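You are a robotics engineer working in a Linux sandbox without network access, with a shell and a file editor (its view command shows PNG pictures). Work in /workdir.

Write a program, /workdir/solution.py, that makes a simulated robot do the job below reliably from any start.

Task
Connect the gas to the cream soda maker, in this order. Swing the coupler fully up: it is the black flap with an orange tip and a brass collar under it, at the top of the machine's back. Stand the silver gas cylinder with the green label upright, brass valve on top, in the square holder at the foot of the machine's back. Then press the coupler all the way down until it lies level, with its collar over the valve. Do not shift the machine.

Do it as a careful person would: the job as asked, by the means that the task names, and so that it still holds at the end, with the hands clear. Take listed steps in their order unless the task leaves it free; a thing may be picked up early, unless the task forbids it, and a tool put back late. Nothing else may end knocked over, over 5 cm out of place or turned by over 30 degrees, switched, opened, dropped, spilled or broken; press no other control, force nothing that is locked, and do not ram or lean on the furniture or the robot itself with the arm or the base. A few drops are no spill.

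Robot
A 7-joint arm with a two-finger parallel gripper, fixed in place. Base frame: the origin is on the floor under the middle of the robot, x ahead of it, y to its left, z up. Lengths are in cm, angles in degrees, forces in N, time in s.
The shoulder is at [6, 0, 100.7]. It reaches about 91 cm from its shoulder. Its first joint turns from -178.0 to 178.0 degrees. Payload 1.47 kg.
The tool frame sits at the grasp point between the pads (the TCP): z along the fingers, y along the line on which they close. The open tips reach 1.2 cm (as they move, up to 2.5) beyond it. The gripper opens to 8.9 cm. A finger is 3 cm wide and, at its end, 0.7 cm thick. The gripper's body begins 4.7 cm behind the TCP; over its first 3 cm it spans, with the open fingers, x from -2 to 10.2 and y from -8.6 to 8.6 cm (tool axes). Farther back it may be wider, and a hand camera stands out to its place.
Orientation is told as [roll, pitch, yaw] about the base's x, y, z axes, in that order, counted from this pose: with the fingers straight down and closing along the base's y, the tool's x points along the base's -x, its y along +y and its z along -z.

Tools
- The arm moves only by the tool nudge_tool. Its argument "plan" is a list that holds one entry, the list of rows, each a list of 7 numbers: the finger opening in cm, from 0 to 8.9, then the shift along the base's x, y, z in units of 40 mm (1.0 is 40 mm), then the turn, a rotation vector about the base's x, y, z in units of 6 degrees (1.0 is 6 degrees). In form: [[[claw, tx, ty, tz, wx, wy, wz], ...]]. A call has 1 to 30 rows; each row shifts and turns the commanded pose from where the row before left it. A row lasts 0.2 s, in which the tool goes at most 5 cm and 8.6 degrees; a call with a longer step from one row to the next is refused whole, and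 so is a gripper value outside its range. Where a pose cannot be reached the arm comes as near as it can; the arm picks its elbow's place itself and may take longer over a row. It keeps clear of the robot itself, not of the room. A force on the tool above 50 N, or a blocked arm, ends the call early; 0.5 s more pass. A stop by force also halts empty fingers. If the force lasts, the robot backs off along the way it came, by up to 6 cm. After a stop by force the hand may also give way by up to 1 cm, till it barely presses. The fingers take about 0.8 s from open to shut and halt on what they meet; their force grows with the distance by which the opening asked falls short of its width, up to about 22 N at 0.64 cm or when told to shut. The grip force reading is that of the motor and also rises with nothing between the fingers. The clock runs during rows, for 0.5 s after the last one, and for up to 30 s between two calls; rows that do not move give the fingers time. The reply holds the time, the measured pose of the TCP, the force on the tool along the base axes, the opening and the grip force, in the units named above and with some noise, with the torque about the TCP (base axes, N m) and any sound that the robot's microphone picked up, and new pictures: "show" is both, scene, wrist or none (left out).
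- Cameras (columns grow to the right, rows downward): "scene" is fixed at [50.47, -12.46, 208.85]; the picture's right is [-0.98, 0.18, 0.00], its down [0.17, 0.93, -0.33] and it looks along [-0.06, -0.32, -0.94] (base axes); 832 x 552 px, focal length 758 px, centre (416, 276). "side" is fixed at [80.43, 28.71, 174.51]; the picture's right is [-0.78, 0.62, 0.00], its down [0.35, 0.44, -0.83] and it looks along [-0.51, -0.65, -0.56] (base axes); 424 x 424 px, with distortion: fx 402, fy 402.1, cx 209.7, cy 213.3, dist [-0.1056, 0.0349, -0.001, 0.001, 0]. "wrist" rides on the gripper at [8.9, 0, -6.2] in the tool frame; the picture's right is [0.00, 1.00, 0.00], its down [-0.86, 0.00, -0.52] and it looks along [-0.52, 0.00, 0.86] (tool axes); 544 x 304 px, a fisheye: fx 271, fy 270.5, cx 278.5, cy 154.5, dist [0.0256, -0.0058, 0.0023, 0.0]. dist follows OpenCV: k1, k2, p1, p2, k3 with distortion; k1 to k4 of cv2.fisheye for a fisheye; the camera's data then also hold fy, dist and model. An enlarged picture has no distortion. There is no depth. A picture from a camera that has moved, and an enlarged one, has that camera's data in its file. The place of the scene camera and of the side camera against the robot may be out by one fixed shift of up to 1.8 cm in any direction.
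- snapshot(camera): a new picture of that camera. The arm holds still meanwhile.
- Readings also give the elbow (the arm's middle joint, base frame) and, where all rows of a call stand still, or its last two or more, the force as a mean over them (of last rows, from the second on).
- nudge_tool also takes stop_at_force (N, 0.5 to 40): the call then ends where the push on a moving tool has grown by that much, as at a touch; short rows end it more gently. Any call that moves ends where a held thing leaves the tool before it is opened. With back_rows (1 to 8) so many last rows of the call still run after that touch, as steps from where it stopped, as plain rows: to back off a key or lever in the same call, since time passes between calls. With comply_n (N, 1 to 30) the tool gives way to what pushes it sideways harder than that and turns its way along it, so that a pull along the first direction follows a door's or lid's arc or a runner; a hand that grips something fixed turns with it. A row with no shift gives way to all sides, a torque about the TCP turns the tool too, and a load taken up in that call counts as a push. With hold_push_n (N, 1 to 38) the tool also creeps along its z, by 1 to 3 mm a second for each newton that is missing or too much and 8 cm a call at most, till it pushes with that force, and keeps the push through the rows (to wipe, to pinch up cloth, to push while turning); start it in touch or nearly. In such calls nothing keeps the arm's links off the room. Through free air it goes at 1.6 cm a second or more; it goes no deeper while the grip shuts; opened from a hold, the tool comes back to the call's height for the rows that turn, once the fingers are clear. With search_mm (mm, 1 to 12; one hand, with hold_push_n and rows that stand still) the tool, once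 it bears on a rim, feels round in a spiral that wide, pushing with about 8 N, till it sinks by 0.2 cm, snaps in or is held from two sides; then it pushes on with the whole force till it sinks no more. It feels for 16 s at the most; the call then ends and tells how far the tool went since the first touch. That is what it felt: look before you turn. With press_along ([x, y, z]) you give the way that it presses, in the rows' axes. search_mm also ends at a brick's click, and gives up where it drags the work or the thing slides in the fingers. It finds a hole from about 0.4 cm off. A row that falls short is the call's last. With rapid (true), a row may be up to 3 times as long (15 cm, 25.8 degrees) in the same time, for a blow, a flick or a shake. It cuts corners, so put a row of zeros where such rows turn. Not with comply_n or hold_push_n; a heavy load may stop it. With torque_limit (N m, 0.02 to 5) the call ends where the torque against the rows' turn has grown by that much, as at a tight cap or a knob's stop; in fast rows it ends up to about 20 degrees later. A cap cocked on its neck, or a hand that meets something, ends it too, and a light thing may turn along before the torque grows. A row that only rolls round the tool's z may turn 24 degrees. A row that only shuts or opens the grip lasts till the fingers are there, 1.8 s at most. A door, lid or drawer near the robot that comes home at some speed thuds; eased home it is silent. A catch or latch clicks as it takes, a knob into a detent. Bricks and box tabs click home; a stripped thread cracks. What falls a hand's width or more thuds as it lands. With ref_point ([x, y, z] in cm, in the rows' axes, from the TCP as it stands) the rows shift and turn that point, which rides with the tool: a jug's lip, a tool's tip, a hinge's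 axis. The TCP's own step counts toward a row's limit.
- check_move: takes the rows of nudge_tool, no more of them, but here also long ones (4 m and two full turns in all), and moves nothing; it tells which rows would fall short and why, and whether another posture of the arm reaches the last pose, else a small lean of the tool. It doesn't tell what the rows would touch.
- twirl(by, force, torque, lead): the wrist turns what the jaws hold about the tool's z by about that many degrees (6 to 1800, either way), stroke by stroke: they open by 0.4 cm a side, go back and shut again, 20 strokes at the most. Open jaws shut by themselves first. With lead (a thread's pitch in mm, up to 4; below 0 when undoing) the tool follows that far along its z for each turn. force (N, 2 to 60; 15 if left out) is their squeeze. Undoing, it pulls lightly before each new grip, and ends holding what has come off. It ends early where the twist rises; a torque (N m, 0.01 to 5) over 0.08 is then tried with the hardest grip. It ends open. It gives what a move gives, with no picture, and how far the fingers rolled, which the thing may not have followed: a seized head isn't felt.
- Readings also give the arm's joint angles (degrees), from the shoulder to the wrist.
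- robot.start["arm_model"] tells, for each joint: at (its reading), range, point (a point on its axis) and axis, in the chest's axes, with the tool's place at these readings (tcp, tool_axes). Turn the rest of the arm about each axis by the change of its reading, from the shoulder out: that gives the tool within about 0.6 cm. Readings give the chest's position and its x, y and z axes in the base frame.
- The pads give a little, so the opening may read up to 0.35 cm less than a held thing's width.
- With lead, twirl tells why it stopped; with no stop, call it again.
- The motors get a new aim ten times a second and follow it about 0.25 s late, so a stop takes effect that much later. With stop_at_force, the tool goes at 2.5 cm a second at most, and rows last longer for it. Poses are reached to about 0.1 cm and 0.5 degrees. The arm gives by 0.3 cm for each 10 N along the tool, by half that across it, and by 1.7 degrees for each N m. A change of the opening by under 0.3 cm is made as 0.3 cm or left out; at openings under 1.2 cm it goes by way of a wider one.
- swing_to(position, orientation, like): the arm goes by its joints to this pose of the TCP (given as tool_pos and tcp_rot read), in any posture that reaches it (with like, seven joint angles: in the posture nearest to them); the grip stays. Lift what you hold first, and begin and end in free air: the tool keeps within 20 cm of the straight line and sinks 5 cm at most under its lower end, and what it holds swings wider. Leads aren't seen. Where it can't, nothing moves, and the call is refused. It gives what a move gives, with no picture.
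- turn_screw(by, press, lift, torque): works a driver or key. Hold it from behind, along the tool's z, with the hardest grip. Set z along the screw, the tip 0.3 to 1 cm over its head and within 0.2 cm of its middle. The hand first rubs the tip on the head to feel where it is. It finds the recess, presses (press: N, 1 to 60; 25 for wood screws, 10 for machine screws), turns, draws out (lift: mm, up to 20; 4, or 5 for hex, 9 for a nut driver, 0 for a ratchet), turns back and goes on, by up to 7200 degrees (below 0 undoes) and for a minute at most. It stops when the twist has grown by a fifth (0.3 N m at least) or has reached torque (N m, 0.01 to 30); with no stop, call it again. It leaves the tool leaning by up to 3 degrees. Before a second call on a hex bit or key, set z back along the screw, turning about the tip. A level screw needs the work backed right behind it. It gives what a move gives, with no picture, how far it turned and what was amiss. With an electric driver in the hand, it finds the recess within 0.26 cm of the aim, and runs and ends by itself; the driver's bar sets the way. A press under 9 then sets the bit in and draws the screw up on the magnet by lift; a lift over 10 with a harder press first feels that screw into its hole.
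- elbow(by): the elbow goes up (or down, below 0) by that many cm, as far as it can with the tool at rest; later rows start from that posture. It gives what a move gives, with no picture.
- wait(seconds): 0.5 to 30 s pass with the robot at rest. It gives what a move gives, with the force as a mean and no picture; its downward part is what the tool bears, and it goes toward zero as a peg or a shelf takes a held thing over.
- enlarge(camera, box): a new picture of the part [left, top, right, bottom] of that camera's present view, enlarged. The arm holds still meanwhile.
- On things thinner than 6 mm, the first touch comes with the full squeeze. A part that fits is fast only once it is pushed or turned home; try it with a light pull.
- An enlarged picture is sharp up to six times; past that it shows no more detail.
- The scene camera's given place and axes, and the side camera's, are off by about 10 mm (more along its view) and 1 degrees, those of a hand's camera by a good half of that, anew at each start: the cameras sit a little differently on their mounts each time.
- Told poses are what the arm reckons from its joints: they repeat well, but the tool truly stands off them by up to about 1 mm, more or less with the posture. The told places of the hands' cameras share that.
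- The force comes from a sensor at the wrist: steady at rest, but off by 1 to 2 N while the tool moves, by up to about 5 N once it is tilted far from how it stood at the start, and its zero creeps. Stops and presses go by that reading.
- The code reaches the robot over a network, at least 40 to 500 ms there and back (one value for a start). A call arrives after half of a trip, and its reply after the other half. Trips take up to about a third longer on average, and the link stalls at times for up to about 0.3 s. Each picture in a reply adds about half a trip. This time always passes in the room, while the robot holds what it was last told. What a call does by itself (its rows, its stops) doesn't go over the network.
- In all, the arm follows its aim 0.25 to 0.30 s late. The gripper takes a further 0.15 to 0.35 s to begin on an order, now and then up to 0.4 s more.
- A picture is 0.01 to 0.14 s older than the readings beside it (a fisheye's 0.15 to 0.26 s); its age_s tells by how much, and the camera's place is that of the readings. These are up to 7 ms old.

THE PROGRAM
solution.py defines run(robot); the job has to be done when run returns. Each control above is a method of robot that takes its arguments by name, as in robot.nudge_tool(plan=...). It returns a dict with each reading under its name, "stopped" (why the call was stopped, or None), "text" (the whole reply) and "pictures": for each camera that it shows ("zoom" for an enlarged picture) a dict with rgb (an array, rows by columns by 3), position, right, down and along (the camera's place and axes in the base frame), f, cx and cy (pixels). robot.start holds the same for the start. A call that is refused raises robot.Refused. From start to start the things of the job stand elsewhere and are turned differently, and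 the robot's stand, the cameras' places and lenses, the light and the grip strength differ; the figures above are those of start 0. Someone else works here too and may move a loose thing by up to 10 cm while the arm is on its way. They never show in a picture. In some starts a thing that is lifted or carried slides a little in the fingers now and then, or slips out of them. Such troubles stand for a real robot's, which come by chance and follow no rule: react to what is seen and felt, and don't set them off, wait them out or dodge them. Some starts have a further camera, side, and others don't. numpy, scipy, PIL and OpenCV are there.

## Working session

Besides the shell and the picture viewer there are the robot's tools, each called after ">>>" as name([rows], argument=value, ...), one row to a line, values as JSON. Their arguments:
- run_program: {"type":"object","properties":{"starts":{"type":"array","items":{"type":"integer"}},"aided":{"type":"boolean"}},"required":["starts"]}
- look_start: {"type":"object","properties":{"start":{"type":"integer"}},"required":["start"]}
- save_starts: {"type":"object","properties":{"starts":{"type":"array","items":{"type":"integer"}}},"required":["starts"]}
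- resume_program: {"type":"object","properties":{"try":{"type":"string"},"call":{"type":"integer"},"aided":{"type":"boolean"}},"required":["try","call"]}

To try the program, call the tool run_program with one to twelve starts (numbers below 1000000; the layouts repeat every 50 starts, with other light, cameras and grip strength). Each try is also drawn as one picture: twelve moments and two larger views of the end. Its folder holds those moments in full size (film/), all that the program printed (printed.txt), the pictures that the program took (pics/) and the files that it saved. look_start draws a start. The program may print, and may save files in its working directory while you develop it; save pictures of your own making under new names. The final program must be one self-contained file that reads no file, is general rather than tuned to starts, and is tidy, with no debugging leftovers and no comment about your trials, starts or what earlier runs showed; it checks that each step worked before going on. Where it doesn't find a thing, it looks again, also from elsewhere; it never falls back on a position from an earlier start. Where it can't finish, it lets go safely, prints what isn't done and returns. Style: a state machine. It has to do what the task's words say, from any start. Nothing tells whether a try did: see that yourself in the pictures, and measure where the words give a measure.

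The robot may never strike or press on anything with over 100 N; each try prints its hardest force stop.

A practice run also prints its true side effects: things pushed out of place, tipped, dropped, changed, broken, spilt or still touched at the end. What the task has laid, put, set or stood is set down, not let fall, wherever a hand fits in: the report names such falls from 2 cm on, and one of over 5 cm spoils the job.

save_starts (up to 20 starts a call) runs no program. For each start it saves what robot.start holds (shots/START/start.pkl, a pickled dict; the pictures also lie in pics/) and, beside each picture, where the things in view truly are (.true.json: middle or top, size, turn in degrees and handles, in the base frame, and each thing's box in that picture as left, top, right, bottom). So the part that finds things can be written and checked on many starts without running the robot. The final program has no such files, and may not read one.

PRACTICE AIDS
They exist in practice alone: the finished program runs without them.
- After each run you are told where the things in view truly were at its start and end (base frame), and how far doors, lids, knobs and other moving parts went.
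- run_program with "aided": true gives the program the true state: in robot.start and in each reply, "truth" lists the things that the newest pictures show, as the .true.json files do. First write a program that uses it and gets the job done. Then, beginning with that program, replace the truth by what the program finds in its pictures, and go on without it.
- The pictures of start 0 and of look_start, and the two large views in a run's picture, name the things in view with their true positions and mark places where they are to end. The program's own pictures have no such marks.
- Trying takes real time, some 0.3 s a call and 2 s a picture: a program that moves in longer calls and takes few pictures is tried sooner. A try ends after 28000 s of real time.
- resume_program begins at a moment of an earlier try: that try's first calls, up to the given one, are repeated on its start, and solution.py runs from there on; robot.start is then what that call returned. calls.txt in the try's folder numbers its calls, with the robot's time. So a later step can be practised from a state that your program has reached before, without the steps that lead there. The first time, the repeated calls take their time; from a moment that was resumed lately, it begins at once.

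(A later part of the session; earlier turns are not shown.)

```bash
cd /workdir/dev; ls -la . src; cat build.sh; cat src/a_geometry.py src/b_shapes.py
```

```text
.:
total 30576
drwxr-xr-x 3 agent agent     4096 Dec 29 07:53 .
drwxr-xr-x 8 agent agent     4096 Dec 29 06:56 ..
-rw-r--r-- 1 agent agent  3298539 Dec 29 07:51 a.png
-rw-r--r-- 1 agent agent  4641249 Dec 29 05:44 b.png
-rw-r--r-- 1 agent agent      112 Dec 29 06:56 build.sh
-rw-r--r-- 1 agent agent  2423149 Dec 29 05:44 c.png
-rw-r--r-- 1 agent agent     1202 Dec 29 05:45 common.py
-rw-r--r-- 1 agent agent     3448 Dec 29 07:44 dbg.py
-rw-r--r-- 1 agent agent     1231 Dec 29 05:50 e1.py
-rw-r--r-- 1 agent agent     1831 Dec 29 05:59 e2.py
-rw-r--r-- 1 agent agent     2882 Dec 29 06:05 e3.py
-rw-r--r-- 1 agent agent      821 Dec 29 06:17 e4.py
-rw-r--r-- 1 agent agent     1085 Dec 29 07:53 e5.py
-rw-r--r-- 1 agent agent     6180 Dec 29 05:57 fitmodel.py
-rw-r--r-- 1 agent agent      922 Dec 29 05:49 k1.py
-rw-r--r-- 1 agent agent      814 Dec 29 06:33 k2.py
-rw-r--r-- 1 agent agent      786 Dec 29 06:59 k3.py
-rw-r--r-- 1 agent agent      940 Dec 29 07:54 k4.py
-rw-r--r-- 1 agent agent      687 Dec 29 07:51 lg.py
-rw-r--r-- 1 agent agent 20775699 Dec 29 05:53 m5.pkl
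-rw-r--r-- 1 agent agent     1161 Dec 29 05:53 ov.py
-rw-r--r-- 1 agent agent      430 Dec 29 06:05 push.py
-rw-r--r-- 1 agent agent    54885 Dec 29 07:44 sol.py
drwxr-xr-x 2 agent agent     4096 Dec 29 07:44 src
-rw-r--r-- 1 agent agent     1356 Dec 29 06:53 t1.py
-rw-r--r-- 1 agent agent     1012 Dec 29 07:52 t2.py
-rw-r--r-- 1 agent agent      442 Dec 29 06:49 v1.py
-rw-r--r-- 1 agent agent      494 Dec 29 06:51 v2.py
-rw-r--r-- 1 agent agent     3613 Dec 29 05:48 xlib.py

src:
total 72
drwxr-xr-x 2 agent agent  4096 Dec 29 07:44 .
drwxr-xr-x 3 agent agent  4096 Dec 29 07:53 ..
-rw-r--r-- 1 agent agent  3697 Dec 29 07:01 a_geometry.py
-rw-r--r-- 1 agent agent 10353 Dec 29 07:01 b_shapes.py
-rw-r--r-- 1 agent agent 13484 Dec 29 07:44 c_arm.py
-rw-r--r-- 1 agent agent 17601 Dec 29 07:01 d_vision.py
-rw-r--r-- 1 agent agent  9750 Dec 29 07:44 e_job.py
cd /workdir/dev; cat src/*.py > sol.py; cat sol.py dbg.py > ../solution.py; python -m py_compile ../solution.py
"""Connects the gas cylinder to the cream soda maker.

The machine and the cylinder are found by fitting their outlines to camera pictures; the same fit
calibrates the cameras. A state machine then swings the coupler up with the closed fingers, stands
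the cylinder in the holder and presses the coupler home, checking each step before the next.

Lengths are in cm, angles in degrees and forces in N. The machine frame has its origin on the table
under the middle of the holder, x along the coupler's hinge, y out of the machine's back and z up.
"""
import itertools
from collections import Counter, namedtuple
from enum import Enum, auto

import cv2
import numpy as np
from scipy.spatial.distance import cdist
from scipy.spatial.transform import Rotation

# ------------------------------------------------------------------------------------------------
# Geometry
# ------------------------------------------------------------------------------------------------

X, Y, Z = np.eye(3)


def norm(v):
    return np.linalg.norm(v, axis=-1)


def dot(a, b):
    return np.sum(a * b, axis=-1)


def unit(v):
    return v / np.maximum(norm(v), 1e-9)[..., None]


def apply(matrix, v):
    return np.einsum("...ij,...j->...i", matrix, v)


def turn(axis, degrees=1.0):
    """Rotation matrices for the rotation vectors axis * degrees."""
    vectors = np.asarray(axis, float) * np.asarray(degrees, float)[..., None]
    matrices = Rotation.from_rotvec(vectors.reshape(-1, 3), degrees=True).as_matrix()
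    return matrices.reshape(vectors.shape + (3,))


def turn_between(a, b):
    """The rotation vector that takes orientation a to orientation b."""
    return Rotation.from_matrix(b @ a.T).as_rotvec(degrees=True)


def angle_about(axis, a, b):
    """The angle about the axis that brings direction a round to direction b."""
    sine, cosine = dot(axis, np.cross(a, b)), dot(a, b) - dot(a, axis) * dot(b, axis)
    return np.degrees(np.arctan2(sine, cosine))


def tilt_of(axis):
    return float(np.degrees(np.arccos(np.clip(axis[2], -1, 1))))


def wrap(degrees):
    return (degrees + 180) % 360 - 180


def grid(*ranges):
    return np.stack(np.meshgrid(*ranges, indexing="ij"), -1).reshape(-1, len(ranges))


def aim(heading, dip=0.0, roll=0.0):
    """Tool axes with the fingers along a heading, dipped below the level, the camera on top."""
    return turn(Z, heading) @ turn(Y, dip) @ np.column_stack([Z, -Y, X]) @ turn(Z, roll)


class Pose:
    """A place p with axes R. It maps points and other poses out of its own frame."""

    def __init__(self, p, R=np.eye(3)):
        self.p, self.R = np.asarray(p, float), R

    def __matmul__(self, other):
        return Pose(self.out(other.p), self.R @ other.R)

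    def out(self, points):
        return np.asarray(points, float) @ self.R.T + self.p

    def into(self, points):
        return (np.asarray(points, float) - self.p) @ self.R

    def inverse(self):
        return Pose(-self.p @ self.R, self.R.T)

    def shifted(self, shift):
        return Pose(self.p + shift, self.R)

    def backed(self, distance):
        return self.shifted(-distance * self.R[:, 2])

    def steps_to(self, goal, step, angle):
        """Evenly spaced poses on the straight way to the goal, the goal included."""
        shift, spin = goal.p - self.p, turn_between(self.R, goal.R)
        count = max(1, int(np.ceil(max(norm(shift) / step, norm(spin) / angle))))
        return [Pose(self.p + shift * k / count, turn(spin, k / count) @ self.R)
                for k in range(1, count + 1)]


def subdivide(start, poses, step, angle):
    steps = [start]
    for pose in poses:
        steps += steps[-1].steps_to(pose, step, angle)
    return steps


# ------------------------------------------------------------------------------------------------
# Shapes of the machine, the cylinder and the hand
# ------------------------------------------------------------------------------------------------

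class Edges:
    """Samples of an outline: places, directions along and across it, and whether each one shows.

    Where `sign` is set, the picture is brighter (+1) or darker (-1) on the side `across` points to.
    """

    def __init__(self, points, along, across, shown=True, sign=0.0):
        self.points, self.along, self.across = np.broadcast_arrays(points, along, across)
        self.shown = np.broadcast_to(shown, self.points.shape[:-1])
        self.sign = np.broadcast_to(sign, self.points.shape[:-1])

    @staticmethod
    def line(start, end, across, sign=0.0):
        start, end = np.array(start, float), np.array(end, float)
        share = np.linspace(0.06, 0.94, int(norm(end - start) / 0.7))[:, None]
        return Edges(start + share * (end - start), unit(end - start), across, True, sign)

    @staticmethod
    def join(parts):
        vectors = [np.concatenate([getattr(part, name) for part in parts], -2)
                   for name in ("points", "along", "across")]
        flags = [np.concatenate([getattr(part, name) for part in parts], -1)
                 for name in ("shown", "sign")]
        return Edges(*vectors, *flags)

    @staticmethod
    def stack(parts):
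        return Edges(*map(np.stack, zip(*(part.fields() for part in parts))))

    def fields(self):
        return self.points, self.along, self.across, self.shown, self.sign

    def picked(self, index):
        return Edges(*(field[index] for field in self.fields()))

    def placed(self, pose):
        return Edges(pose.out(self.points), self.along @ pose.R.T, self.across @ pose.R.T,
                     self.shown, self.sign)


class Box:
    """A box along the axes of its frame, with rounded edges."""

    def __init__(self, low, high, radius=0.0, sign=0.0):
        self.low, self.high = np.array(low, float), np.array(high, float)
        self.radius, self.sign = radius, sign
        middle, half = (self.low + self.high) / 2, (self.high - self.low) / 2 - radius
        rows = []
        for k, first, second in itertools.product(range(3), (-1, 1), (-1, 1)):
            along, a, b = np.roll(np.eye(3), -k, axis=0) * [[1], [first], [second]]
            count = int(2 * half[k] / 0.7)
            rows += [(middle + half * (a + b + along * ((2 * i + 1) / count - 1)), along, a, b)
                     for i in range(count)]
        self.core, self.along, self.face_a, self.face_b = np.swapaxes(rows, 0, 1)

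    def outline(self, eye):
        across = unit(np.cross(self.along, eye - self.core))
        across *= np.sign(dot(across, self.face_a + self.face_b))[:, None]
        shown = (dot(across, self.face_a) >= 0) & (dot(across, self.face_b) >= 0)
        return Edges(self.core + self.radius * across, self.along, across, shown, self.sign)

    def hides(self, eye, points):
        inset = 0.05 + 0.3 * self.radius
        rays = points - eye + 1e-9
        a, b = (self.low + inset - eye) / rays, (self.high - inset - eye) / rays
        enters, leaves = np.minimum(a, b).max(-1), np.maximum(a, b).min(-1)
        return (enters < leaves) & (enters < 1) & (leaves > 0)

    def distance(self, points):
        beyond = np.maximum(self.low + self.radius - points, points - self.high + self.radius)
        return norm(np.maximum(beyond, 0)) - self.radius


class Lathe:
    """A turned shape: pieces of wall ((height, radius) at both ends, samples) and rims."""

    def __init__(self, walls, rims):
        rows = [(h0 + s * (h1 - h0), r0 + s * (r1 - r0), (r1 - r0) / (h1 - h0), side)
                for (h0, r0), (h1, r1), count in walls
                for s in np.linspace(0.08, 0.92, count) for side in (-1, 1)]
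        self.walls, self.rims = np.array(rows).T, rims

    def outline(self, eye, foot, axis):
        """The outline from the eye; foot and axis may hold many placings at once."""
        foot, axis = (v[..., None, :] for v in np.broadcast_arrays(foot, axis))
        rise = dot(eye - foot, axis)
        offset = eye - foot - rise[..., None] * axis
        near, distance = unit(offset), np.maximum(norm(offset), 1e-6)
        side = np.cross(axis, near)
        height, radius, slope, hand = self.walls
        cosine = (radius + slope * (rise - height)) / distance
        sine = hand * np.sqrt(np.maximum(1 - cosine ** 2, 0))
        out = near * cosine[..., None] + side * sine[..., None]
        parts = [Edges(foot + axis * height[:, None] + out * radius[:, None],
                       unit(axis + out * slope[:, None]), out, np.abs(cosine) < 0.95)]
        for height, radius, facing, steepness in self.rims:
            arc = np.linspace(-1.2, 1.2, 7)[:, None]
            out = facing * (near * np.cos(arc) + side * np.sin(arc))
            parts.append(Edges(foot + axis * height + out * radius, np.cross(axis, out), out,
                               rise - height > steepness * distance))
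        return Edges.join(parts)


def holder_edges():
    lines = [Edges.line((x, 4.5, 2), (x, 4.5, 12), X * np.sign(x)) for x in (-4.55, 4.55)]
    for x, y, z, sign in ((4.55, 4.5, 12, 0), (3.8, 3.75, 12, 1), (4.55, 4.5, 2, -1)):
        lines += [Edges.line((-x, -3, z), (-x, y, z), -X, sign),
                  Edges.line((x, -3, z), (x, y, z), X, sign),
                  Edges.line((-x, y, z), (x, y, z), Y, sign)]
    return Edges.join(lines)


# The work cell, in the base frame.
TABLE_HEIGHT = 90.0
MAST, MAST_RADIUS = np.array([-10.5, 15.5]), 2.5

# The machine's body, in the machine frame.
PLATE = Box((-6.9, -19.35, 0), (6.9, 5.4, 2), 0.6, sign=1)
COLUMN = Box((-5.47, -6.97, 0), (5.47, -3.98, 34), 1.3)
HEAD = Box((-5.5, -17.45, 29.4), (5.5, -3.95, 35), 1.95)
NOZZLE = Box((-3.5, -19.5, 25.5), (3.5, -9, 30), 0.5)
BUTTON = Box((-2, -14.4, 34), (2, -10.4, 35.8), 0.5)
WALLS = (Box((-4.55, -4, 2), (-3.8, 4.5, 12)), Box((3.8, -4, 2), (4.55, 4.5, 12)),
         Box((-4.55, 3.75, 2), (4.55, 4.5, 12)))
HOLDER_EDGES = holder_edges()
HOLDER_FLOOR, HOLDER_RIM = 2.0, 12.0

# The coupler, in a frame on its hinge with y along the flap.
HINGE = np.array([0, -6.45, 35.7])
FLAP = Box((-1.95, -0.75, -0.6), (1.95, 8.97, 0.6), 0.38)
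TIP = Box((-2, 8.6, -0.2), (2, 11.15, 0.65), 0.38)
COLLAR = Lathe([((-4.55, 2.45), (-1.2, 2.45), 5)], [(-4.55, 2.45, 1, -np.inf)])
COLLAR_BOX = Box((-2.45, 3.95, -4.55), (2.45, 8.85, 0), 1.2)
COLLAR_AT = np.array([0, 6.4, 0])
COUPLER_SHUT, COUPLER_OPEN = -3.0, 110.0

# The gas cylinder, from its foot up.
RADIUS, SHOULDER, NECK, LENGTH, VALVE_RADIUS = 3.0, 23.7, 27.0, 30.0, 1.06
VALVE_MIDDLE = 29.0
CYLINDER = Lathe(
    [((0, RADIUS), (12, RADIUS), 6), ((12, RADIUS), (SHOULDER, RADIUS), 12),
     ((SHOULDER, RADIUS), (NECK, 1.13), 6), ((NECK, VALVE_RADIUS), (LENGTH, VALVE_RADIUS), 4)],
    [(LENGTH, VALVE_RADIUS, -1, -np.inf), (NECK, VALVE_RADIUS, 1, -np.inf),
     (SHOULDER, RADIUS, -1, 1.8), (0, RADIUS, 1, 0)])

# The arm, and the hand in the tool frame.
LINK_RADIUS = 7.5
WIDE_OPEN = 8.9
HAND_CAMERA = np.array([8.9, 0, -6.2])
HAND_BALLS = np.array([(0, -2.2, -9.5, 4.3), (0, 2.2, -9.5, 4.3), (0, -2, -13, 4.5), (0, 2, -13, 4.5),
                       (8.8, 0, -7.5, 3.2), (7, 0, -12, 3), (4.5, 0, -16, 3), (0, 0, -17, 5),
                       (0, 0, -21, 5), (0, 0, -25, 5.5)])


def finger_balls(opening):
    """Balls (x, y, z, radius) that cover the fingers."""
    rows = ((0.3, 0.8, 1.7), (0.8, -1.3, 1.9), (1.6, -3.6, 2.1), (1.9, -6.2, 2.4))
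    return np.array([(0, side * (opening / 2 + y), z, r) for y, z, r in rows for side in (-1, 1)])


def placed_balls(pose, balls):
    return np.column_stack([pose.out(balls[:, :3]), balls[:, 3]])


def balls_hide(balls, eye, points):
    rays, offsets = points - eye, balls[:, :3] - eye
    depth = unit(rays) @ offsets.T
    hit = dot(offsets, offsets) - depth ** 2 < balls[:, 3] ** 2
    return (hit & (depth > 0) & (depth < norm(rays)[..., None])).any(-1)


class Machine:
    """The soda maker as it stands: x, y, z, yaw and the coupler's angle."""

    def __init__(self, state):
        self.state = np.array(state, float)
        self.frame = Pose(self.state[:3], turn(Z, self.state[3]))
        self.angle = self.state[4]
        self.coupler = self.frame @ Pose(HINGE, turn(X, self.angle))
        self.solids = [(self.frame, box) for box in (PLATE, COLUMN, HEAD, NOZZLE, BUTTON, *WALLS)]
        self.solids += [(self.coupler, box) for box in (FLAP, TIP, COLLAR_BOX)]

    def with_angle(self, angle):
        return Machine([*self.state[:4], angle])

    def body_outline(self, eye):
        eye = self.frame.into(eye)
        parts = [box.outline(eye) for box in (PLATE, COLUMN, HEAD)] + [HOLDER_EDGES]
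        return Edges.join(parts).placed(self.frame)

    def coupler_outline(self, eye):
        eye = self.coupler.into(eye)
        parts = [FLAP.outline(eye), TIP.outline(eye), COLLAR.outline(eye, COLLAR_AT, Z)]
        return Edges.join(parts).placed(self.coupler)

    def outline(self, eye):
        return Edges.join([self.body_outline(eye), self.coupler_outline(eye)])

    def hides(self, eye, points):
        return np.any([box.hides(at.into(eye), at.into(points)) for at, box in self.solids], 0)

    def distance(self, points):
        return np.min([box.distance(at.into(points)) for at, box in self.solids], 0)


class Cylinder:
    """The gas cylinder: the middle of its foot, and the direction to its valve."""

    def __init__(self, foot, axis=Z):
        self.foot, self.axis = np.asarray(foot, float), np.asarray(axis, float)

    def at(self, height):
        return self.foot + height * self.axis

    def placed(self, pose):
        return Cylinder(pose.out(self.foot), pose.R @ self.axis)

    def outline(self, eye):
        return CYLINDER.outline(eye, self.foot, self.axis)

    def balls(self):
        rows = [(h, RADIUS + 0.2) for h in np.linspace(2.5, SHOULDER - 0.7, 10)] + [(28.5, 1.7)]
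        return np.array([(*self.at(height), radius) for height, radius in rows])

    def distance(self, points):
        balls = self.balls()
        return (norm(points[..., None, :] - balls[:, :3]) - balls[:, 3]).min(-1)

    def hides(self, eye, points):
        return balls_hide(self.balls(), eye, points)
```

```bash
cd /workdir/dev; cat src/c_arm.py
```

```text
# ------------------------------------------------------------------------------------------------
# The arm: postures that follow a route, and the moves themselves
# ------------------------------------------------------------------------------------------------

class Setback(Exception):
    """A step did not go as planned."""


def link_centres(points):
    """The middles of balls that cover the upper arm and the forearm, from points on the joints."""
    shoulder, elbow, wrist = points[:, 1], points[:, 3], points[:, 4]
    centres = [shoulder + share * (elbow - shoulder) for share in (0.4, 0.7)]
    return np.stack(centres + [elbow + share * (wrist - elbow) for share in np.linspace(0, 1, 6)], 1)


class Kinematics:
    """The arm's joints, from the robot's own description of them."""

    def __init__(self, start):
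        model = start["arm_model"]
        chest = Pose(start["chest position"], np.array(start["chest axes"]).T)
        self.zero, self.limits = np.array(model["at"]), np.array(model["range"])
        self.points = chest.out(model["point"])
        self.axes = unit(np.array(model["axis"]) @ chest.R.T)
        self.tool = chest @ Pose(model["tcp"], np.array(model["tool_axes"]).T)
        self.shoulder = self.points[1]

    def forward(self, joints):
        """The tool's places and axes, and a point on each joint, for rows of joint angles."""
        R, p, points = np.eye(3), np.zeros((len(joints), 3)), []
        for axis, point, angles in zip(self.axes, self.points, (joints - self.zero).T):
            points.append(apply(R, point) + p)
            R = R @ turn(axis, angles)
            p = points[-1] - apply(R, point)
        return apply(R, self.tool.p) + p, R @ self.tool.R, np.stack(points, 1)

    def postures(self, pose):
        """All postures that reach the pose, sampled along the angle of the last joint."""
        axis, point, shoulder = self.axes, self.points, self.shoulder
        moved = pose @ self.tool.inverse()
        last = np.arange(*self.limits[6], 2.0) - self.zero[6]
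        unroll = turn(axis[6], -last)
        reach = moved.out(point[6] + unroll @ (point[4] - point[6])) - shoulder
        wrist_axes = moved.R @ unroll

        bends = np.linspace(*self.limits[3], 200) - self.zero[3]
        spans = norm(point[3] + turn(axis[3], bends) @ (point[4] - point[3]) - shoulder)
        folded = slice(None, spans.argmax(), -1)
        bend = np.interp(norm(reach), spans[folded], bends[folded])
        within = (norm(reach) < spans.max() - 0.7) & (norm(reach) > spans[-1])
        elbow = turn(axis[3], bend)

        line = unit(reach)
        at_rest = unit(point[3] + elbow @ (point[4] - point[3]) - shoulder)
        normal = unit(np.cross(at_rest, line))
        aligned = turn(normal, angle_about(normal, at_rest, line))
        forearm, pitch_axis = aligned @ elbow @ axis[4], wrist_axes @ axis[5]
        spread = norm(np.cross(forearm, line)) * norm(np.cross(pitch_axis, line))
        cosine = -dot(forearm, line) * dot(pitch_axis, line) / np.maximum(spread, 1e-9)
        within &= np.abs(cosine) <= 1

        found = []
        for swivel_side, lean in itertools.product((-1, 1), repeat=2):
            swivel = swivel_side * np.degrees(np.arccos(np.clip(cosine, -1, 1)))
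            upper = turn(line, angle_about(line, forearm, pitch_axis) + swivel) @ aligned
            wrist = np.swapaxes(upper @ elbow, 1, 2) @ wrist_axes
            fifth = angle_about(axis[4], axis[5], wrist @ axis[5])
            sixth = angle_about(axis[5], axis[4] @ wrist, axis[4])
            first = angle_about(axis[0], axis[1], lean * np.cross(axis[0], upper @ axis[2]))
            rest = turn(axis[0], -first) @ upper
            second = angle_about(axis[1], axis[2], rest @ axis[2])
            third = angle_about(axis[2], axis[1] @ rest, axis[1])
            changes = np.column_stack([first, second, third, bend, fifth, sixth, last])
            found.append(wrap(changes + self.zero)[within])
        found = np.concatenate(found)
        return found[self.margin(found) > 3]

    def margin(self, joints):
        return np.minimum(joints - self.limits[:, 0], self.limits[:, 1] - joints).min(-1)


class Planner:
    """Picks postures that keep clear of the room, of the robot itself and of the joints' limits."""

    JOINT_STEP, SWING = 36.0, 55.0

    def __init__(self, kinematics, obstacles, opening, load=None):
        self.kinematics, self.obstacles = kinematics, obstacles
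        self.hand = np.vstack([HAND_BALLS, finger_balls(opening), *([load.balls()] if load else [])])

    def gap(self, centres, radii, table_margin=0.0):
        """The least gap between each row of balls and the room."""
        gaps = [thing.distance(centres) for thing in self.obstacles]
        gaps += [centres[..., 2] - TABLE_HEIGHT - table_margin, norm(centres[..., :2] - MAST) - MAST_RADIUS]
        return (np.min(gaps, 0) - radii).min(-1)

    def hand_gaps(self, poses):
        return self.gap(np.array([pose.out(self.hand[:, :3]) for pose in poses]), self.hand[:, 3])

    def clearances(self, joints):
        """For each posture: the hand's gap, the arm's gap and the hand's height over the table."""
        places, axes, points = self.kinematics.forward(joints)
        hand, radii = places[:, None] + self.hand[:, :3] @ np.swapaxes(axes, 1, 2), self.hand[:, 3]
        links = link_centres(points)
        trunk = np.concatenate([points[:, 1:2], points[:, 1:2] - 12 * Z, links[:, :3]], 1)
        to_self = (norm(hand[:, :, None] - trunk[:, None]).min(2) - radii).min(1) - LINK_RADIUS - 2
        return np.column_stack([self.gap(hand, radii), np.minimum(self.gap(links, LINK_RADIUS, 2.5), to_self),
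                                (hand[..., 2] - radii).min(1) - TABLE_HEIGHT])

    def options(self, pose):
        """Clear postures at a pose, and a cost that favours a high elbow and room in every joint."""
        joints = self.kinematics.postures(pose)
        if len(joints) == 0:
            return joints, np.zeros(0)
        points = self.kinematics.forward(joints)[2]
        gap = self.gap(link_centres(points), LINK_RADIUS, 2.5)
        elbow_drop = np.maximum(30 - points[:, 3, 2] + points[:, 1, 2], 0)
        cost = (0.5 * elbow_drop + 3.0 * np.maximum(5 - gap, 0) + np.maximum(50 - joints[:, 3], 0)
                + np.maximum(25 - self.kinematics.margin(joints), 0))
        return joints[gap > 0], cost[gap > 0]

    def chains(self, poses, start=None):
        """Chains of postures through the poses, one from each first posture, and their costs."""
        joints, total = self.options(poses[-1])
        chains = joints[:, None]
        for k in reversed(range(len(poses) - 1)):
            joints, cost = (start[None], 0) if k == 0 and start is not None else self.options(poses[k])
            if len(chains) == 0 or len(joints) == 0:
                return np.zeros((0, len(poses), 7)), np.zeros(0)
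            step = cdist(joints, chains[:, 0])
            through = np.where(step < self.JOINT_STEP, step * (1 + step / 40), np.inf) + total
            total = cost + through.min(1)
            chains = np.concatenate([joints[:, None], chains[through.argmin(1)]], 1)[np.isfinite(total)]
            total = total[np.isfinite(total)]
        return chains, total

    def is_clear(self, corners, widening=0.0):
        """Whether even turns of the joints from corner to corner keep about as clear as the ends."""
        joints = np.vstack([np.linspace(a, b, 3 + int(norm(b - a) / 5)) for a, b in zip(corners, corners[1:])])
        if self.kinematics.margin(joints[1:]).min() < 0:
            return False
        room, places = self.clearances(joints), self.kinematics.forward(joints)[0]
        eased = [room[end] + np.outer(norm(places - places[end]), (widening, 0, 0)) for end in (0, -1)]
        needed = np.minimum(np.minimum(*eased), (6.5, 2.0, 22.0)) - (0.7, 0.5, 2.0)
        detour = cdist(places, np.linspace(places[0], places[-1], 20)).min(1).max()
        return bool((room >= needed).all()) and detour < 25

    def free_way(self, start, poses, chance):
        """Postures that lead from `start` to the first pose, such that the other poses can follow."""
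        chains, cost = self.chains(poses)
        cost = cost + 0.7 * norm(chains[:, 0] - start)
        goals = []
        for k in np.argsort(cost):
            if len(goals) < 8 and all(norm(chains[k, 0] - goal) > 30 for goal in goals):
                goals.append(chains[k, 0])
        for goal in goals:
            for spread in np.linspace(0, 45, 120):
                vias = np.linspace(start, goal, 4)[1:3] + chance.normal(0, spread, 7)
                corners = [start, *vias + chance.normal(0, spread / 3, (2, 7)), goal] if spread else [start, goal]
                if self.is_clear(corners, widening=0.15):
                    return [joints for a, b in zip(corners, corners[1:])
                            for joints in np.linspace(a, b, 2 + int(np.abs(b - a).max() / self.SWING))[1:]]
        return None

    def stride(self, poses, chain, slack):
        """How many of the poses one even turn of the joints may cover without leaving their line."""
        for last in range(len(poses) - 1, 1, -1):
            places, axes, _ = self.kinematics.forward(np.linspace(chain[0], chain[last], 12))
            line = subdivide(poses[0], poses[1:last + 1], 0.5, 1.5)
            off = np.hypot(cdist(places, [pose.p for pose in line]),
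                           12 * cdist(axes.reshape(-1, 9), [pose.R.ravel() for pose in line]))
            if off.min(1).max() < slack and self.is_clear([chain[0], chain[last]]):
                return last
        return 1


class Arm:
    """Moves the tool and keeps the newest readings."""

    FINGERS_DOWN = np.diag([-1.0, 1.0, -1.0])

    def __init__(self, robot):
        self.robot, self.kinematics = robot, Kinematics(robot.start)
        self.grip, self.chance = WIDE_OPEN, np.random.default_rng(0)
        self.read(robot.start)
        self.commanded = self.pose

    def read(self, reply):
        axes = Rotation.from_euler("xyz", reply["tcp_rot"], degrees=True).as_matrix()
        self.pose = Pose(reply["tool_pos"], axes @ self.FINGERS_DOWN)
        self.joints, self.force = np.array(reply["joint angles"]), np.array(reply["force"])
        self.opening, self.stopped = reply["width"], reply["stopped"]

    def send(self, rows, **limits):
        rows = [[float(value) for value in (self.grip, *row)] for row in rows]
        self.read(self.robot.nudge_tool(plan=[rows], **limits))

    def set_fingers(self, opening):
        self.grip = opening
        self.send([np.zeros(6)])

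    def settle(self, seconds=0.6):
        self.read(self.robot.wait(seconds=seconds))

    def line(self, poses, speed, may_lag=False, **limits):
        """Goes straight from pose to pose at a speed in cm/s; False if it was stopped on the way."""
        steps = subdivide(self.commanded, poses, speed / 5, min(speed / 2, 7.0))
        rows = [[*(b.p - a.p) / 4, *turn_between(a.R, b.R) / 6] for a, b in zip(steps, steps[1:])]
        for first in range(0, len(rows), 30):
            self.send(rows[first:first + 30], **limits)
            self.commanded = steps[min(first + 30, len(rows))]
            if self.stopped or not (may_lag or self.is_at(self.commanded)):
                self.commanded = self.pose
                return False
        return True

    def is_at(self, pose):
        return norm(self.pose.p - pose.p) < 0.8 and norm(turn_between(self.pose.R, pose.R)) < 3

    def swing(self, pose, joints):
        sx, sy, sz = pose.R @ self.FINGERS_DOWN
        yaw, pitch = np.arctan2(sy[0], sx[0]), np.arctan2(-sz[0], np.hypot(sx[0], sy[0]))
        _, cosine, sine = np.cos(yaw) * sy - np.sin(yaw) * sx
        orientation = np.degrees([np.arctan2(-sine, cosine), pitch, yaw])
        try:
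            self.read(self.robot.swing_to(position=pose.p.tolist(), orientation=orientation.tolist(),
                                          like=joints.tolist()))
        except self.robot.Refused as refusal:
            raise Setback(f"the arm refused a swing: {refusal}") from None
        arrived = not self.stopped and self.is_at(pose)
        self.commanded = pose if arrived else self.pose
        if not arrived:
            raise Setback(f"a swing ended early: {self.stopped}")

    def travel(self, planner, goal, ahead=()):
        """Swings to a pose by any clear way, into a posture from which the poses ahead can follow."""
        way = planner.free_way(self.joints, subdivide(goal, ahead, 3.0, 8.0), self.chance)
        if way is None:
            raise Setback("there is no clear way for the arm")
        places, axes, _ = self.kinematics.forward(np.array(way))
        for pose, joints in zip([*map(Pose, places[:-1], axes[:-1]), goal], way):
            self.swing(pose, joints)

    def follow(self, planner, corners, ahead=()):
        """Swings along straight lines between poses; False, and no move, if they are out of reach."""
        poses = [self.commanded] * 2 + subdivide(self.commanded, corners, 3.0, 8.0)
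        chains, _ = planner.chains(poses + subdivide(poses[-1], ahead, 3.0, 8.0)[1:], self.joints)
        if len(chains) == 0:
            return False
        chain = chains[0]
        while len(poses) > 1:
            count = planner.stride(poses, [self.joints, *chain[1:]], 1.0)
            poses, chain = poses[count:], chain[count:]
            self.swing(poses[0], chain[0])
        return True
```

```bash
cd /workdir/dev; cat src/d_vision.py
```

```text
# ------------------------------------------------------------------------------------------------
# Pictures, and fitting outlines to them
# ------------------------------------------------------------------------------------------------

class Picture:
    """A pinhole picture, the axes of what carries its camera, and the robot's parts that block it."""

    def __init__(self, camera, data, carrier, blockers):
        self.camera, self.carrier, self.blockers = camera, carrier, blockers
        axes = np.column_stack([data["right"], data["down"], data["along"]])
        self.told = Pose(data["position"], Rotation.from_matrix(axes).as_matrix())
        self.focal, self.centre = data["f"], np.array([data["cx"], data["cy"]])
        rgb = data["rgb"].astype(np.float32) + 10
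        self.size = np.array(rgb.shape[1::-1])
        self.levels = cv2.GaussianBlur(np.sqrt(rgb), (0, 0), 0.7)
        red, green, blue = cv2.split(2 * np.log(self.levels))
        tints = np.dstack([red - green, green - blue, green])
        self.tints = tints - np.median(tints, (0, 1))

    def grain(self, blur):
        """How strongly, and which way, edges run near each pixel (as a doubled angle)."""
        gx, gy = (cv2.Sobel(self.levels, -1, *order, scale=1 / 8) for order in ((1, 0), (0, 1)))
        field = np.dstack([dot(gx, gx) - dot(gy, gy), 2 * dot(gx, gy)])
        field /= (norm(field) + 0.08)[..., None]
        return cv2.GaussianBlur(field, (0, 0), blur) * blur


class View:
    """A picture seen from its camera's true place: the told one, corrected by the mount's error."""

    FAINTEST_EDGE = 0.25

    def __init__(self, picture, mount):
        self.picture = picture
        self.eye = picture.told.p + picture.carrier @ mount[:3]
        self.pose = Pose(self.eye, turn(picture.carrier @ mount[3:]) @ picture.told.R)

    def project(self, points):
        local = self.pose.into(points)
        return local[..., :2] / np.maximum(local[..., 2:], 0.1) * self.picture.focal + self.picture.centre

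    def cast(self, mask, height, spacing):
        """Points at a height, about `spacing` apart, that are seen in the masked pixels."""
        pixels = np.argwhere(mask)[:, ::-1] - self.picture.centre
        rays = np.insert(pixels / self.picture.focal, 2, 1, axis=1) @ self.pose.R.T
        depth = (height - self.eye[2]) / np.minimum(rays[:, 2], -1e-6)
        points = (self.eye + rays * depth[:, None])[(depth > 0) & (depth < 200)]
        cells = np.unique(np.round(points / spacing), axis=0) * spacing
        return cells * [1, 1, 0] + height * Z

    def sees(self, points, screens):
        pixels = self.project(points)
        inside = ((pixels > 4) & (pixels < self.picture.size - 5)).all(-1)
        hidden = [balls_hide(self.picture.blockers, self.eye, points)]
        hidden += [screen.hides(self.eye, points) for screen in screens]
        return inside & ~np.any(hidden, 0)

    def sample(self, image, points):
        pixels = np.clip(np.round(self.project(points)), 0, self.picture.size - 1).astype(int)
        return image[pixels[..., 1], pixels[..., 0]]

    def scale(self, points):
        """Pixels to the cm among these points."""
        return self.picture.focal / max(np.median(self.pose.into(points)[..., 2]), 2.0)

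    def normals(self, edges):
        pixels = self.project(edges.points)
        normals = unit(self.project(edges.points + 0.02 * edges.along) - pixels)[..., ::-1] * [1, -1]
        outward = dot(self.project(edges.points + 0.02 * edges.across) - pixels, normals)
        return normals * np.where(outward < 0, -1, 1)[..., None]

    def agreement(self, edges, shown, blur, shifts=np.zeros(3)):
        """How well the outline lies along edges of the picture, give or take `blur` cm."""
        field = self.picture.grain(np.clip(blur * self.scale(edges.points), 1.0, 12.0))
        nx, ny = np.moveaxis(self.normals(edges), -1, 0)
        found = self.sample(field, edges.points + shifts[..., None, :])
        along = found[..., 0] * (nx * nx - ny * ny) + found[..., 1] * 2 * nx * ny
        return np.sum(np.minimum(along, 1.0) * shown, -1) / (np.sum(shown, -1) + 8)

    def match(self, edges, screens, reach, span=0.0):
        """Finds an edge within `reach` cm across each sample of the outline that shows.

        With a span, the whole outline is first slid that far to where it agrees best.
        """
        index = np.flatnonzero(edges.shown & self.sees(edges.points, screens))
        if len(index) == 0:
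            return Match(index, np.zeros((0, 2)), np.zeros((0, 2)), 1.0, 0)
        edges = edges.picked(index)
        if span:
            shifts = grid(*[np.linspace(-span, span, 13)] * 3)
            scores = self.agreement(edges, edges.shown, span / 12, shifts)
            edges = edges.placed(Pose(shifts[scores.argmax()]))
        reach = np.clip(reach * self.scale(edges.points), 2.5, 40.0)
        pixels, normals = self.project(edges.points), self.normals(edges)
        offsets = np.arange(-reach, reach + 0.1, 0.25)
        across = pixels[:, None] + offsets[:, None] * normals[:, None]
        along = normals[:, None, ::-1] * [1, -1]
        profile = np.mean([cv2.remap(self.picture.levels, (across + step * along).astype(np.float32), None,
                                     cv2.INTER_CUBIC, borderMode=cv2.BORDER_REPLICATE)
                           for step in (-3, -1.5, 0, 1.5, 3)], 0)
        slope, offsets = profile[:, 4:] - profile[:, :-4], offsets[2:-2]
        strength = norm(slope) * (slope.sum(-1) * edges.sign[:, None] >= 0)
        best = (strength * np.exp(-0.5 * (offsets / reach) ** 2)).argmax(1)
        found = strength[np.arange(len(best)), best] > self.FAINTEST_EDGE
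        found &= (best > 0) & (best < len(offsets) - 1)
        pixels = pixels + offsets[best, None] * normals
        return Match(index[found], pixels[found], normals[found], reach, len(index))


Match = namedtuple("Match", "index pixels normals reach shown")
Fit = namedtuple("Fit", "state error shares")


def fit(scene, guess, spread, reaches, span=0.0):
    """Adjusts a state until the outlines that go with it lie on edges of the pictures.

    scene(state) lists (view, outline, things that may hide it), and `spread` is how far the guess
    may be off. Gives the state, its error, and the share of each outline that met an edge.
    """
    state = guess = np.array(guess, float)
    prior = np.diag(np.asarray(spread, float) ** -2)
    for round_, reach in enumerate(reaches):
        matches = [view.match(edges, screens, reach, span * (round_ == 0))
                   for view, edges, screens in scene(state)]

        def misfits(trial):
            return np.concatenate([dot(view.project(edges.points[m.index]) - m.pixels, m.normals)
                                   for (view, edges, _), m in zip(scene(trial), matches)])

        width = np.concatenate([np.full(len(m.index), m.reach) for m in matches])
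        misfit, left = misfits(state), 0 * width
        slopes = np.column_stack([(misfits(state + step) - misfit) / 1e-3
                                  for step in 1e-3 * np.eye(len(state))])
        for _ in range(10):
            weighted = slopes.T / (1 + (4 * left / width) ** 2) / (width / 2) ** 2
            stiffness = weighted @ slopes + prior
            change = -np.linalg.solve(stiffness, weighted @ misfit + prior @ (state - guess))
            left = misfit + slopes @ change
        state = state + change
    met = np.split(np.abs(left) < 0.4 * width, np.cumsum([len(m.index) for m in matches])[:-1])
    shares = np.array([np.sum(hits) / (m.shown + 5) for hits, m in zip(met, matches)])
    return Fit(state, np.sqrt(np.diag(np.linalg.inv(stiffness))), shares)


def spot_machine(view):
    """The placings at which a view from above best shows an orange tip, dark flap and pale head."""
    tints = view.picture.tints
    tip_top = np.array([0, 3.5, 35.8])
    tips = view.cast(tints[..., 0] > 0.15, TABLE_HEIGHT + tip_top[2], 0.6)
    if len(tips) == 0:
        return []
    patches = (grid((-1.5, 0, 1.5), (2.7, 3.5, 4.3), [35.8]),
               grid((-1.5, 1.5), np.linspace(-6.5, 1.6, 6), [36.1]),
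               grid((-4, -2.8, 2.8, 4), (-15.5, -11, -6), [34.9]))
    yaws, scores = np.arange(-180, 180, 3), []
    for yaw in yaws:
        tip, flap, head = (view.sample(tints, tips[:, None] + (patch - tip_top) @ turn(Z, yaw).T).mean(1)
                           for patch in patches)
        marks = (tip[:, 0] - head[:, 0], head[:, 2] - flap[:, 2], 0.1 - head[:, 1], 0.1 - flap[:, 1])
        scores.append(np.prod(np.maximum(marks, 0), 0))
    scores, found = np.array(scores), []
    while len(found) < 12 and scores.max() > 0:
        row, column = np.unravel_index(scores.argmax(), scores.shape)
        yaw, tip = yaws[row], tips[column]
        found.append(Machine([*tip - turn(Z, yaw) @ tip_top, yaw, COUPLER_SHUT]))
        scores[np.ix_(np.abs(wrap(yaws - yaw)) < 30, norm(tips - tip) < 6)] = 0
    return found


def brass_on_grey(view, feet, axes, screens):
    """For each placing of the cylinder, how clearly a yellow valve on a grey cone shows (0 to 1)."""
    feet, axes = feet[:, None], axes[:, None]
    toward = unit(view.eye - feet - VALVE_MIDDLE * axes)
    side = unit(np.cross(axes, toward))
    near = np.cross(side, axes)
    spots = grid((-0.55, 0.55), (-0.55, 0.55))
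    valve = feet + VALVE_MIDDLE * axes + spots[:, :1] * side + spots[:, 1:] * np.cross(side, toward)
    arc = np.linspace(-1.2, 1.2, 5)[:, None]
    cone = feet + 25.0 * axes + 2.25 * (near * np.cos(arc) + side * np.sin(arc))
    (valve_red, valve_yellow, _), (cone_red, cone_yellow, _) = (
        view.sample(view.picture.tints, points).mean(1).T for points in (valve, cone))
    marks = ((valve_yellow - cone_yellow) / 0.7, (valve_yellow + 0.1) / 0.4, (0.25 - cone_yellow) / 0.35,
             (0.45 - np.abs(valve_red)) / 0.25, (0.5 - np.abs(cone_red)) / 0.25)
    return np.prod(np.clip(marks, 0, 1), 0) * view.sees(valve.mean(1), screens)


def spot_cylinder(views, machine, lying):
    """The likeliest placings of the cylinder, standing or lying on the table."""
    spacing, headings = (0.8, np.arange(0, 360, 6)) if lying else (0.4, None)
    directions = turn(Z, headings) @ X if lying else Z[None]
    height = machine.frame.p[2] + (RADIUS if lying else VALVE_MIDDLE)
    valves = np.vstack([view.cast(view.picture.tints[..., 1] > 0.3, height, spacing) for view in views])
    valves = valves[(norm(valves - machine.frame.p) < 85) & (machine.distance(valves) > 0.5)]
    if len(valves) == 0:
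        return []
    axes = np.tile(directions, (len(valves), 1))
    feet = np.repeat(valves, len(directions), 0) - VALVE_MIDDLE * axes
    colour = sum(brass_on_grey(view, feet, axes, [machine]) for view in views)
    best = np.argsort(-colour)[:3000]
    feet, axes, scores = feet[best], axes[best], colour[best]
    for view in views:
        edges = CYLINDER.outline(view.eye, feet, axes)
        scores += 2 * view.agreement(edges, edges.shown & view.sees(edges.points, []), 0.25)
    found = []
    while len(found) < 3 and scores.max() > 0.3:
        found.append(Cylinder(feet[scores.argmax()], axes[scores.argmax()]))
        scores[norm(feet - found[-1].foot) < 3] = 0
    return found


def fit_cylinder(views, screens, guess, pivot, freedoms, reaches, span=0.0):
    """Fits the cylinder. Each freedom is a likely shift and turn about the pivot, as six numbers."""

    def cylinder(state):
        move = state @ np.array(freedoms)
        return guess.placed(Pose(pivot + move[:3], turn(move[3:])) @ Pose(-pivot))

    def scene(state):
        return [(view, cylinder(state).outline(view.eye), screens) for view in views]

    result = fit(scene, np.zeros(len(freedoms)), np.ones(len(freedoms)), reaches, span)
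    return cylinder(result.state), result


def shift(direction):
    return np.r_[direction, 0, 0, 0]


def spin(axis):
    return np.r_[0, 0, 0, axis]


class Eyes:
    """Takes pictures, and knows by how much each camera sits off its told place."""

    HAND_BOX = [110, 0, 450, 304]
    COARSE, FINE = (1.5, 1.2, 1.0, 0.8, 0.6, 0.4, 0.3, 0.3), (0.8, 0.6, 0.4, 0.3, 0.2, 0.15, 0.15)

    def __init__(self, robot, arm):
        self.robot, self.arm = robot, arm
        self.boxes = {camera: [0, 0, *picture["rgb"].shape[1::-1]]
                      for camera, picture in robot.start["pictures"].items()}
        self.boxes["wrist"] = self.HAND_BOX
        self.fixed = [camera for camera in self.boxes if camera != "wrist"]
        self.mounts = {camera: np.zeros(6) for camera in self.boxes}

    def take(self, camera):
        arm = self.arm
        data = self.robot.enlarge(camera=camera, box=self.boxes[camera])["pictures"]["zoom"]
        blockers = placed_balls(arm.pose, finger_balls(arm.opening))
        if camera == "wrist":
            return Picture(camera, data, arm.pose.R, blockers)
        links = np.insert(link_centres(arm.kinematics.forward(arm.joints[None])[2])[0], 3, LINK_RADIUS, 1)
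        return Picture(camera, data, np.eye(3), np.vstack([blockers, placed_balls(arm.pose, HAND_BALLS), links]))

    def look(self, *cameras):
        return [View(self.take(camera), self.mounts[camera]) for camera in cameras or self.boxes]

    def find_machine(self, views):
        """The machine to within the cameras' own error, or None."""
        for view in views:
            for guess in spot_machine(view):
                def scene(state):
                    machine = Machine([*state[:4], COUPLER_SHUT])
                    leaning = View(view.picture, spin(state[4:]))
                    return [(leaning, machine.outline(view.eye), [machine])]

                result = fit(scene, [*guess.state[:4], 0, 0, 0], [3, 3, 1, 8, 1, 1, 1], self.COARSE)
                if result.shares[0] > 0.6:
                    return Machine([*result.state[:2], TABLE_HEIGHT, result.state[3], COUPLER_SHUT])
        return None

    def calibrate(self, pictures, guess):
        """Fits the machine and every camera's mount together, and gives the machine."""
        cameras = list(self.boxes)

        def scene(state):
            machine, mounts = Machine(state[:5]), dict(zip(cameras, state[5:].reshape(-1, 6)))
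            views = [View(picture, mounts[picture.camera]) for picture in pictures]
            return [(view, machine.outline(view.eye), [machine]) for view in views]

        spread = [3, 3, 0.5, 2, 1]
        for camera in cameras:
            spread += [0.7] * 6 if camera == "wrist" else [1.5] * 3 + [1.0] * 3
        result = fit(scene, np.r_[guess.state, np.zeros(6 * len(cameras))], spread, self.FINE, span=4.0)
        close = [share for share, picture in zip(result.shares, pictures) if picture.camera == "wrist"]
        if np.sum(np.array(close) > 0.55) < 3:
            raise Setback("the hand camera's pictures do not agree on the machine")
        self.mounts = dict(zip(cameras, result.state[5:].reshape(-1, 6)))
        return Machine(result.state[:5])

    def track_machine(self, views, machine, others):
        """The machine's place and its coupler's angle in these views."""
        angles = np.arange(COUPLER_SHUT, COUPLER_OPEN + 1, 2.0)

        def placed(state, angle):
            return Machine([*state[:2], machine.state[2], state[2], angle])

        def body(state):
            trial = placed(state, machine.angle)
            return [(view, trial.body_outline(view.eye), [trial, *others]) for view in views]

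        def coupler(state):
            trial = placed(standing.state, state[0])
            return [(view, trial.coupler_outline(view.eye), [trial, *others]) for view in views]

        standing = fit(body, machine.state[[0, 1, 3]], [0.5, 0.5, 1], self.FINE)
        if standing.shares.max() < 0.5:
            standing = fit(body, machine.state[[0, 1, 3]], [5, 5, 8], self.COARSE + self.FINE[3:], span=10.0)
        if standing.shares.max() < 0.5:
            raise Setback("the machine is not where it was")
        scores = np.zeros(len(angles))
        for k, view in enumerate(views):
            trials = [coupler([angle])[k] for angle in angles]
            edges = Edges.stack([edges for _, edges, _ in trials])
            shown = [edges.shown & view.sees(edges.points, screens) for _, edges, screens in trials]
            scores += view.agreement(edges, np.array(shown), 0.15)
        swung = fit(coupler, [angles[scores.argmax()]], [5], self.FINE[2:])
        if swung.shares.max() < 0.4:
            raise Setback("the coupler does not show")
        return placed(standing.state, swung.state[0])

    def confirm_cylinder(self, views, machine, guess, span=0.0):
        """The cylinder near a guess, resting as the guess does; None if it does not show there."""
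        freedoms = [shift(2 * X), shift(2 * Y)] + [spin(8 * Z)] * (tilt_of(guess.axis) > 45)
        found, result = fit_cylinder(views, [machine], guess, guess.at(20), freedoms, self.FINE, span)
        colours = [brass_on_grey(view, found.foot[None], found.axis[None], [machine])[0] for view in views]
        self.note(found, result, colours)
        return found if max(result.shares * np.minimum(np.array(colours) + 0.5, 1)) > 0.55 else None

    def find_cylinder(self, views, machine):
        """The cylinder, standing or lying anywhere near the machine, or None."""
        for lying in (False, True):
            for guess in spot_cylinder(views, machine, lying):
                found = self.confirm_cylinder(views, machine, guess)
                if found:
                    return found
        return None

    def note(self, *args):
        pass
```

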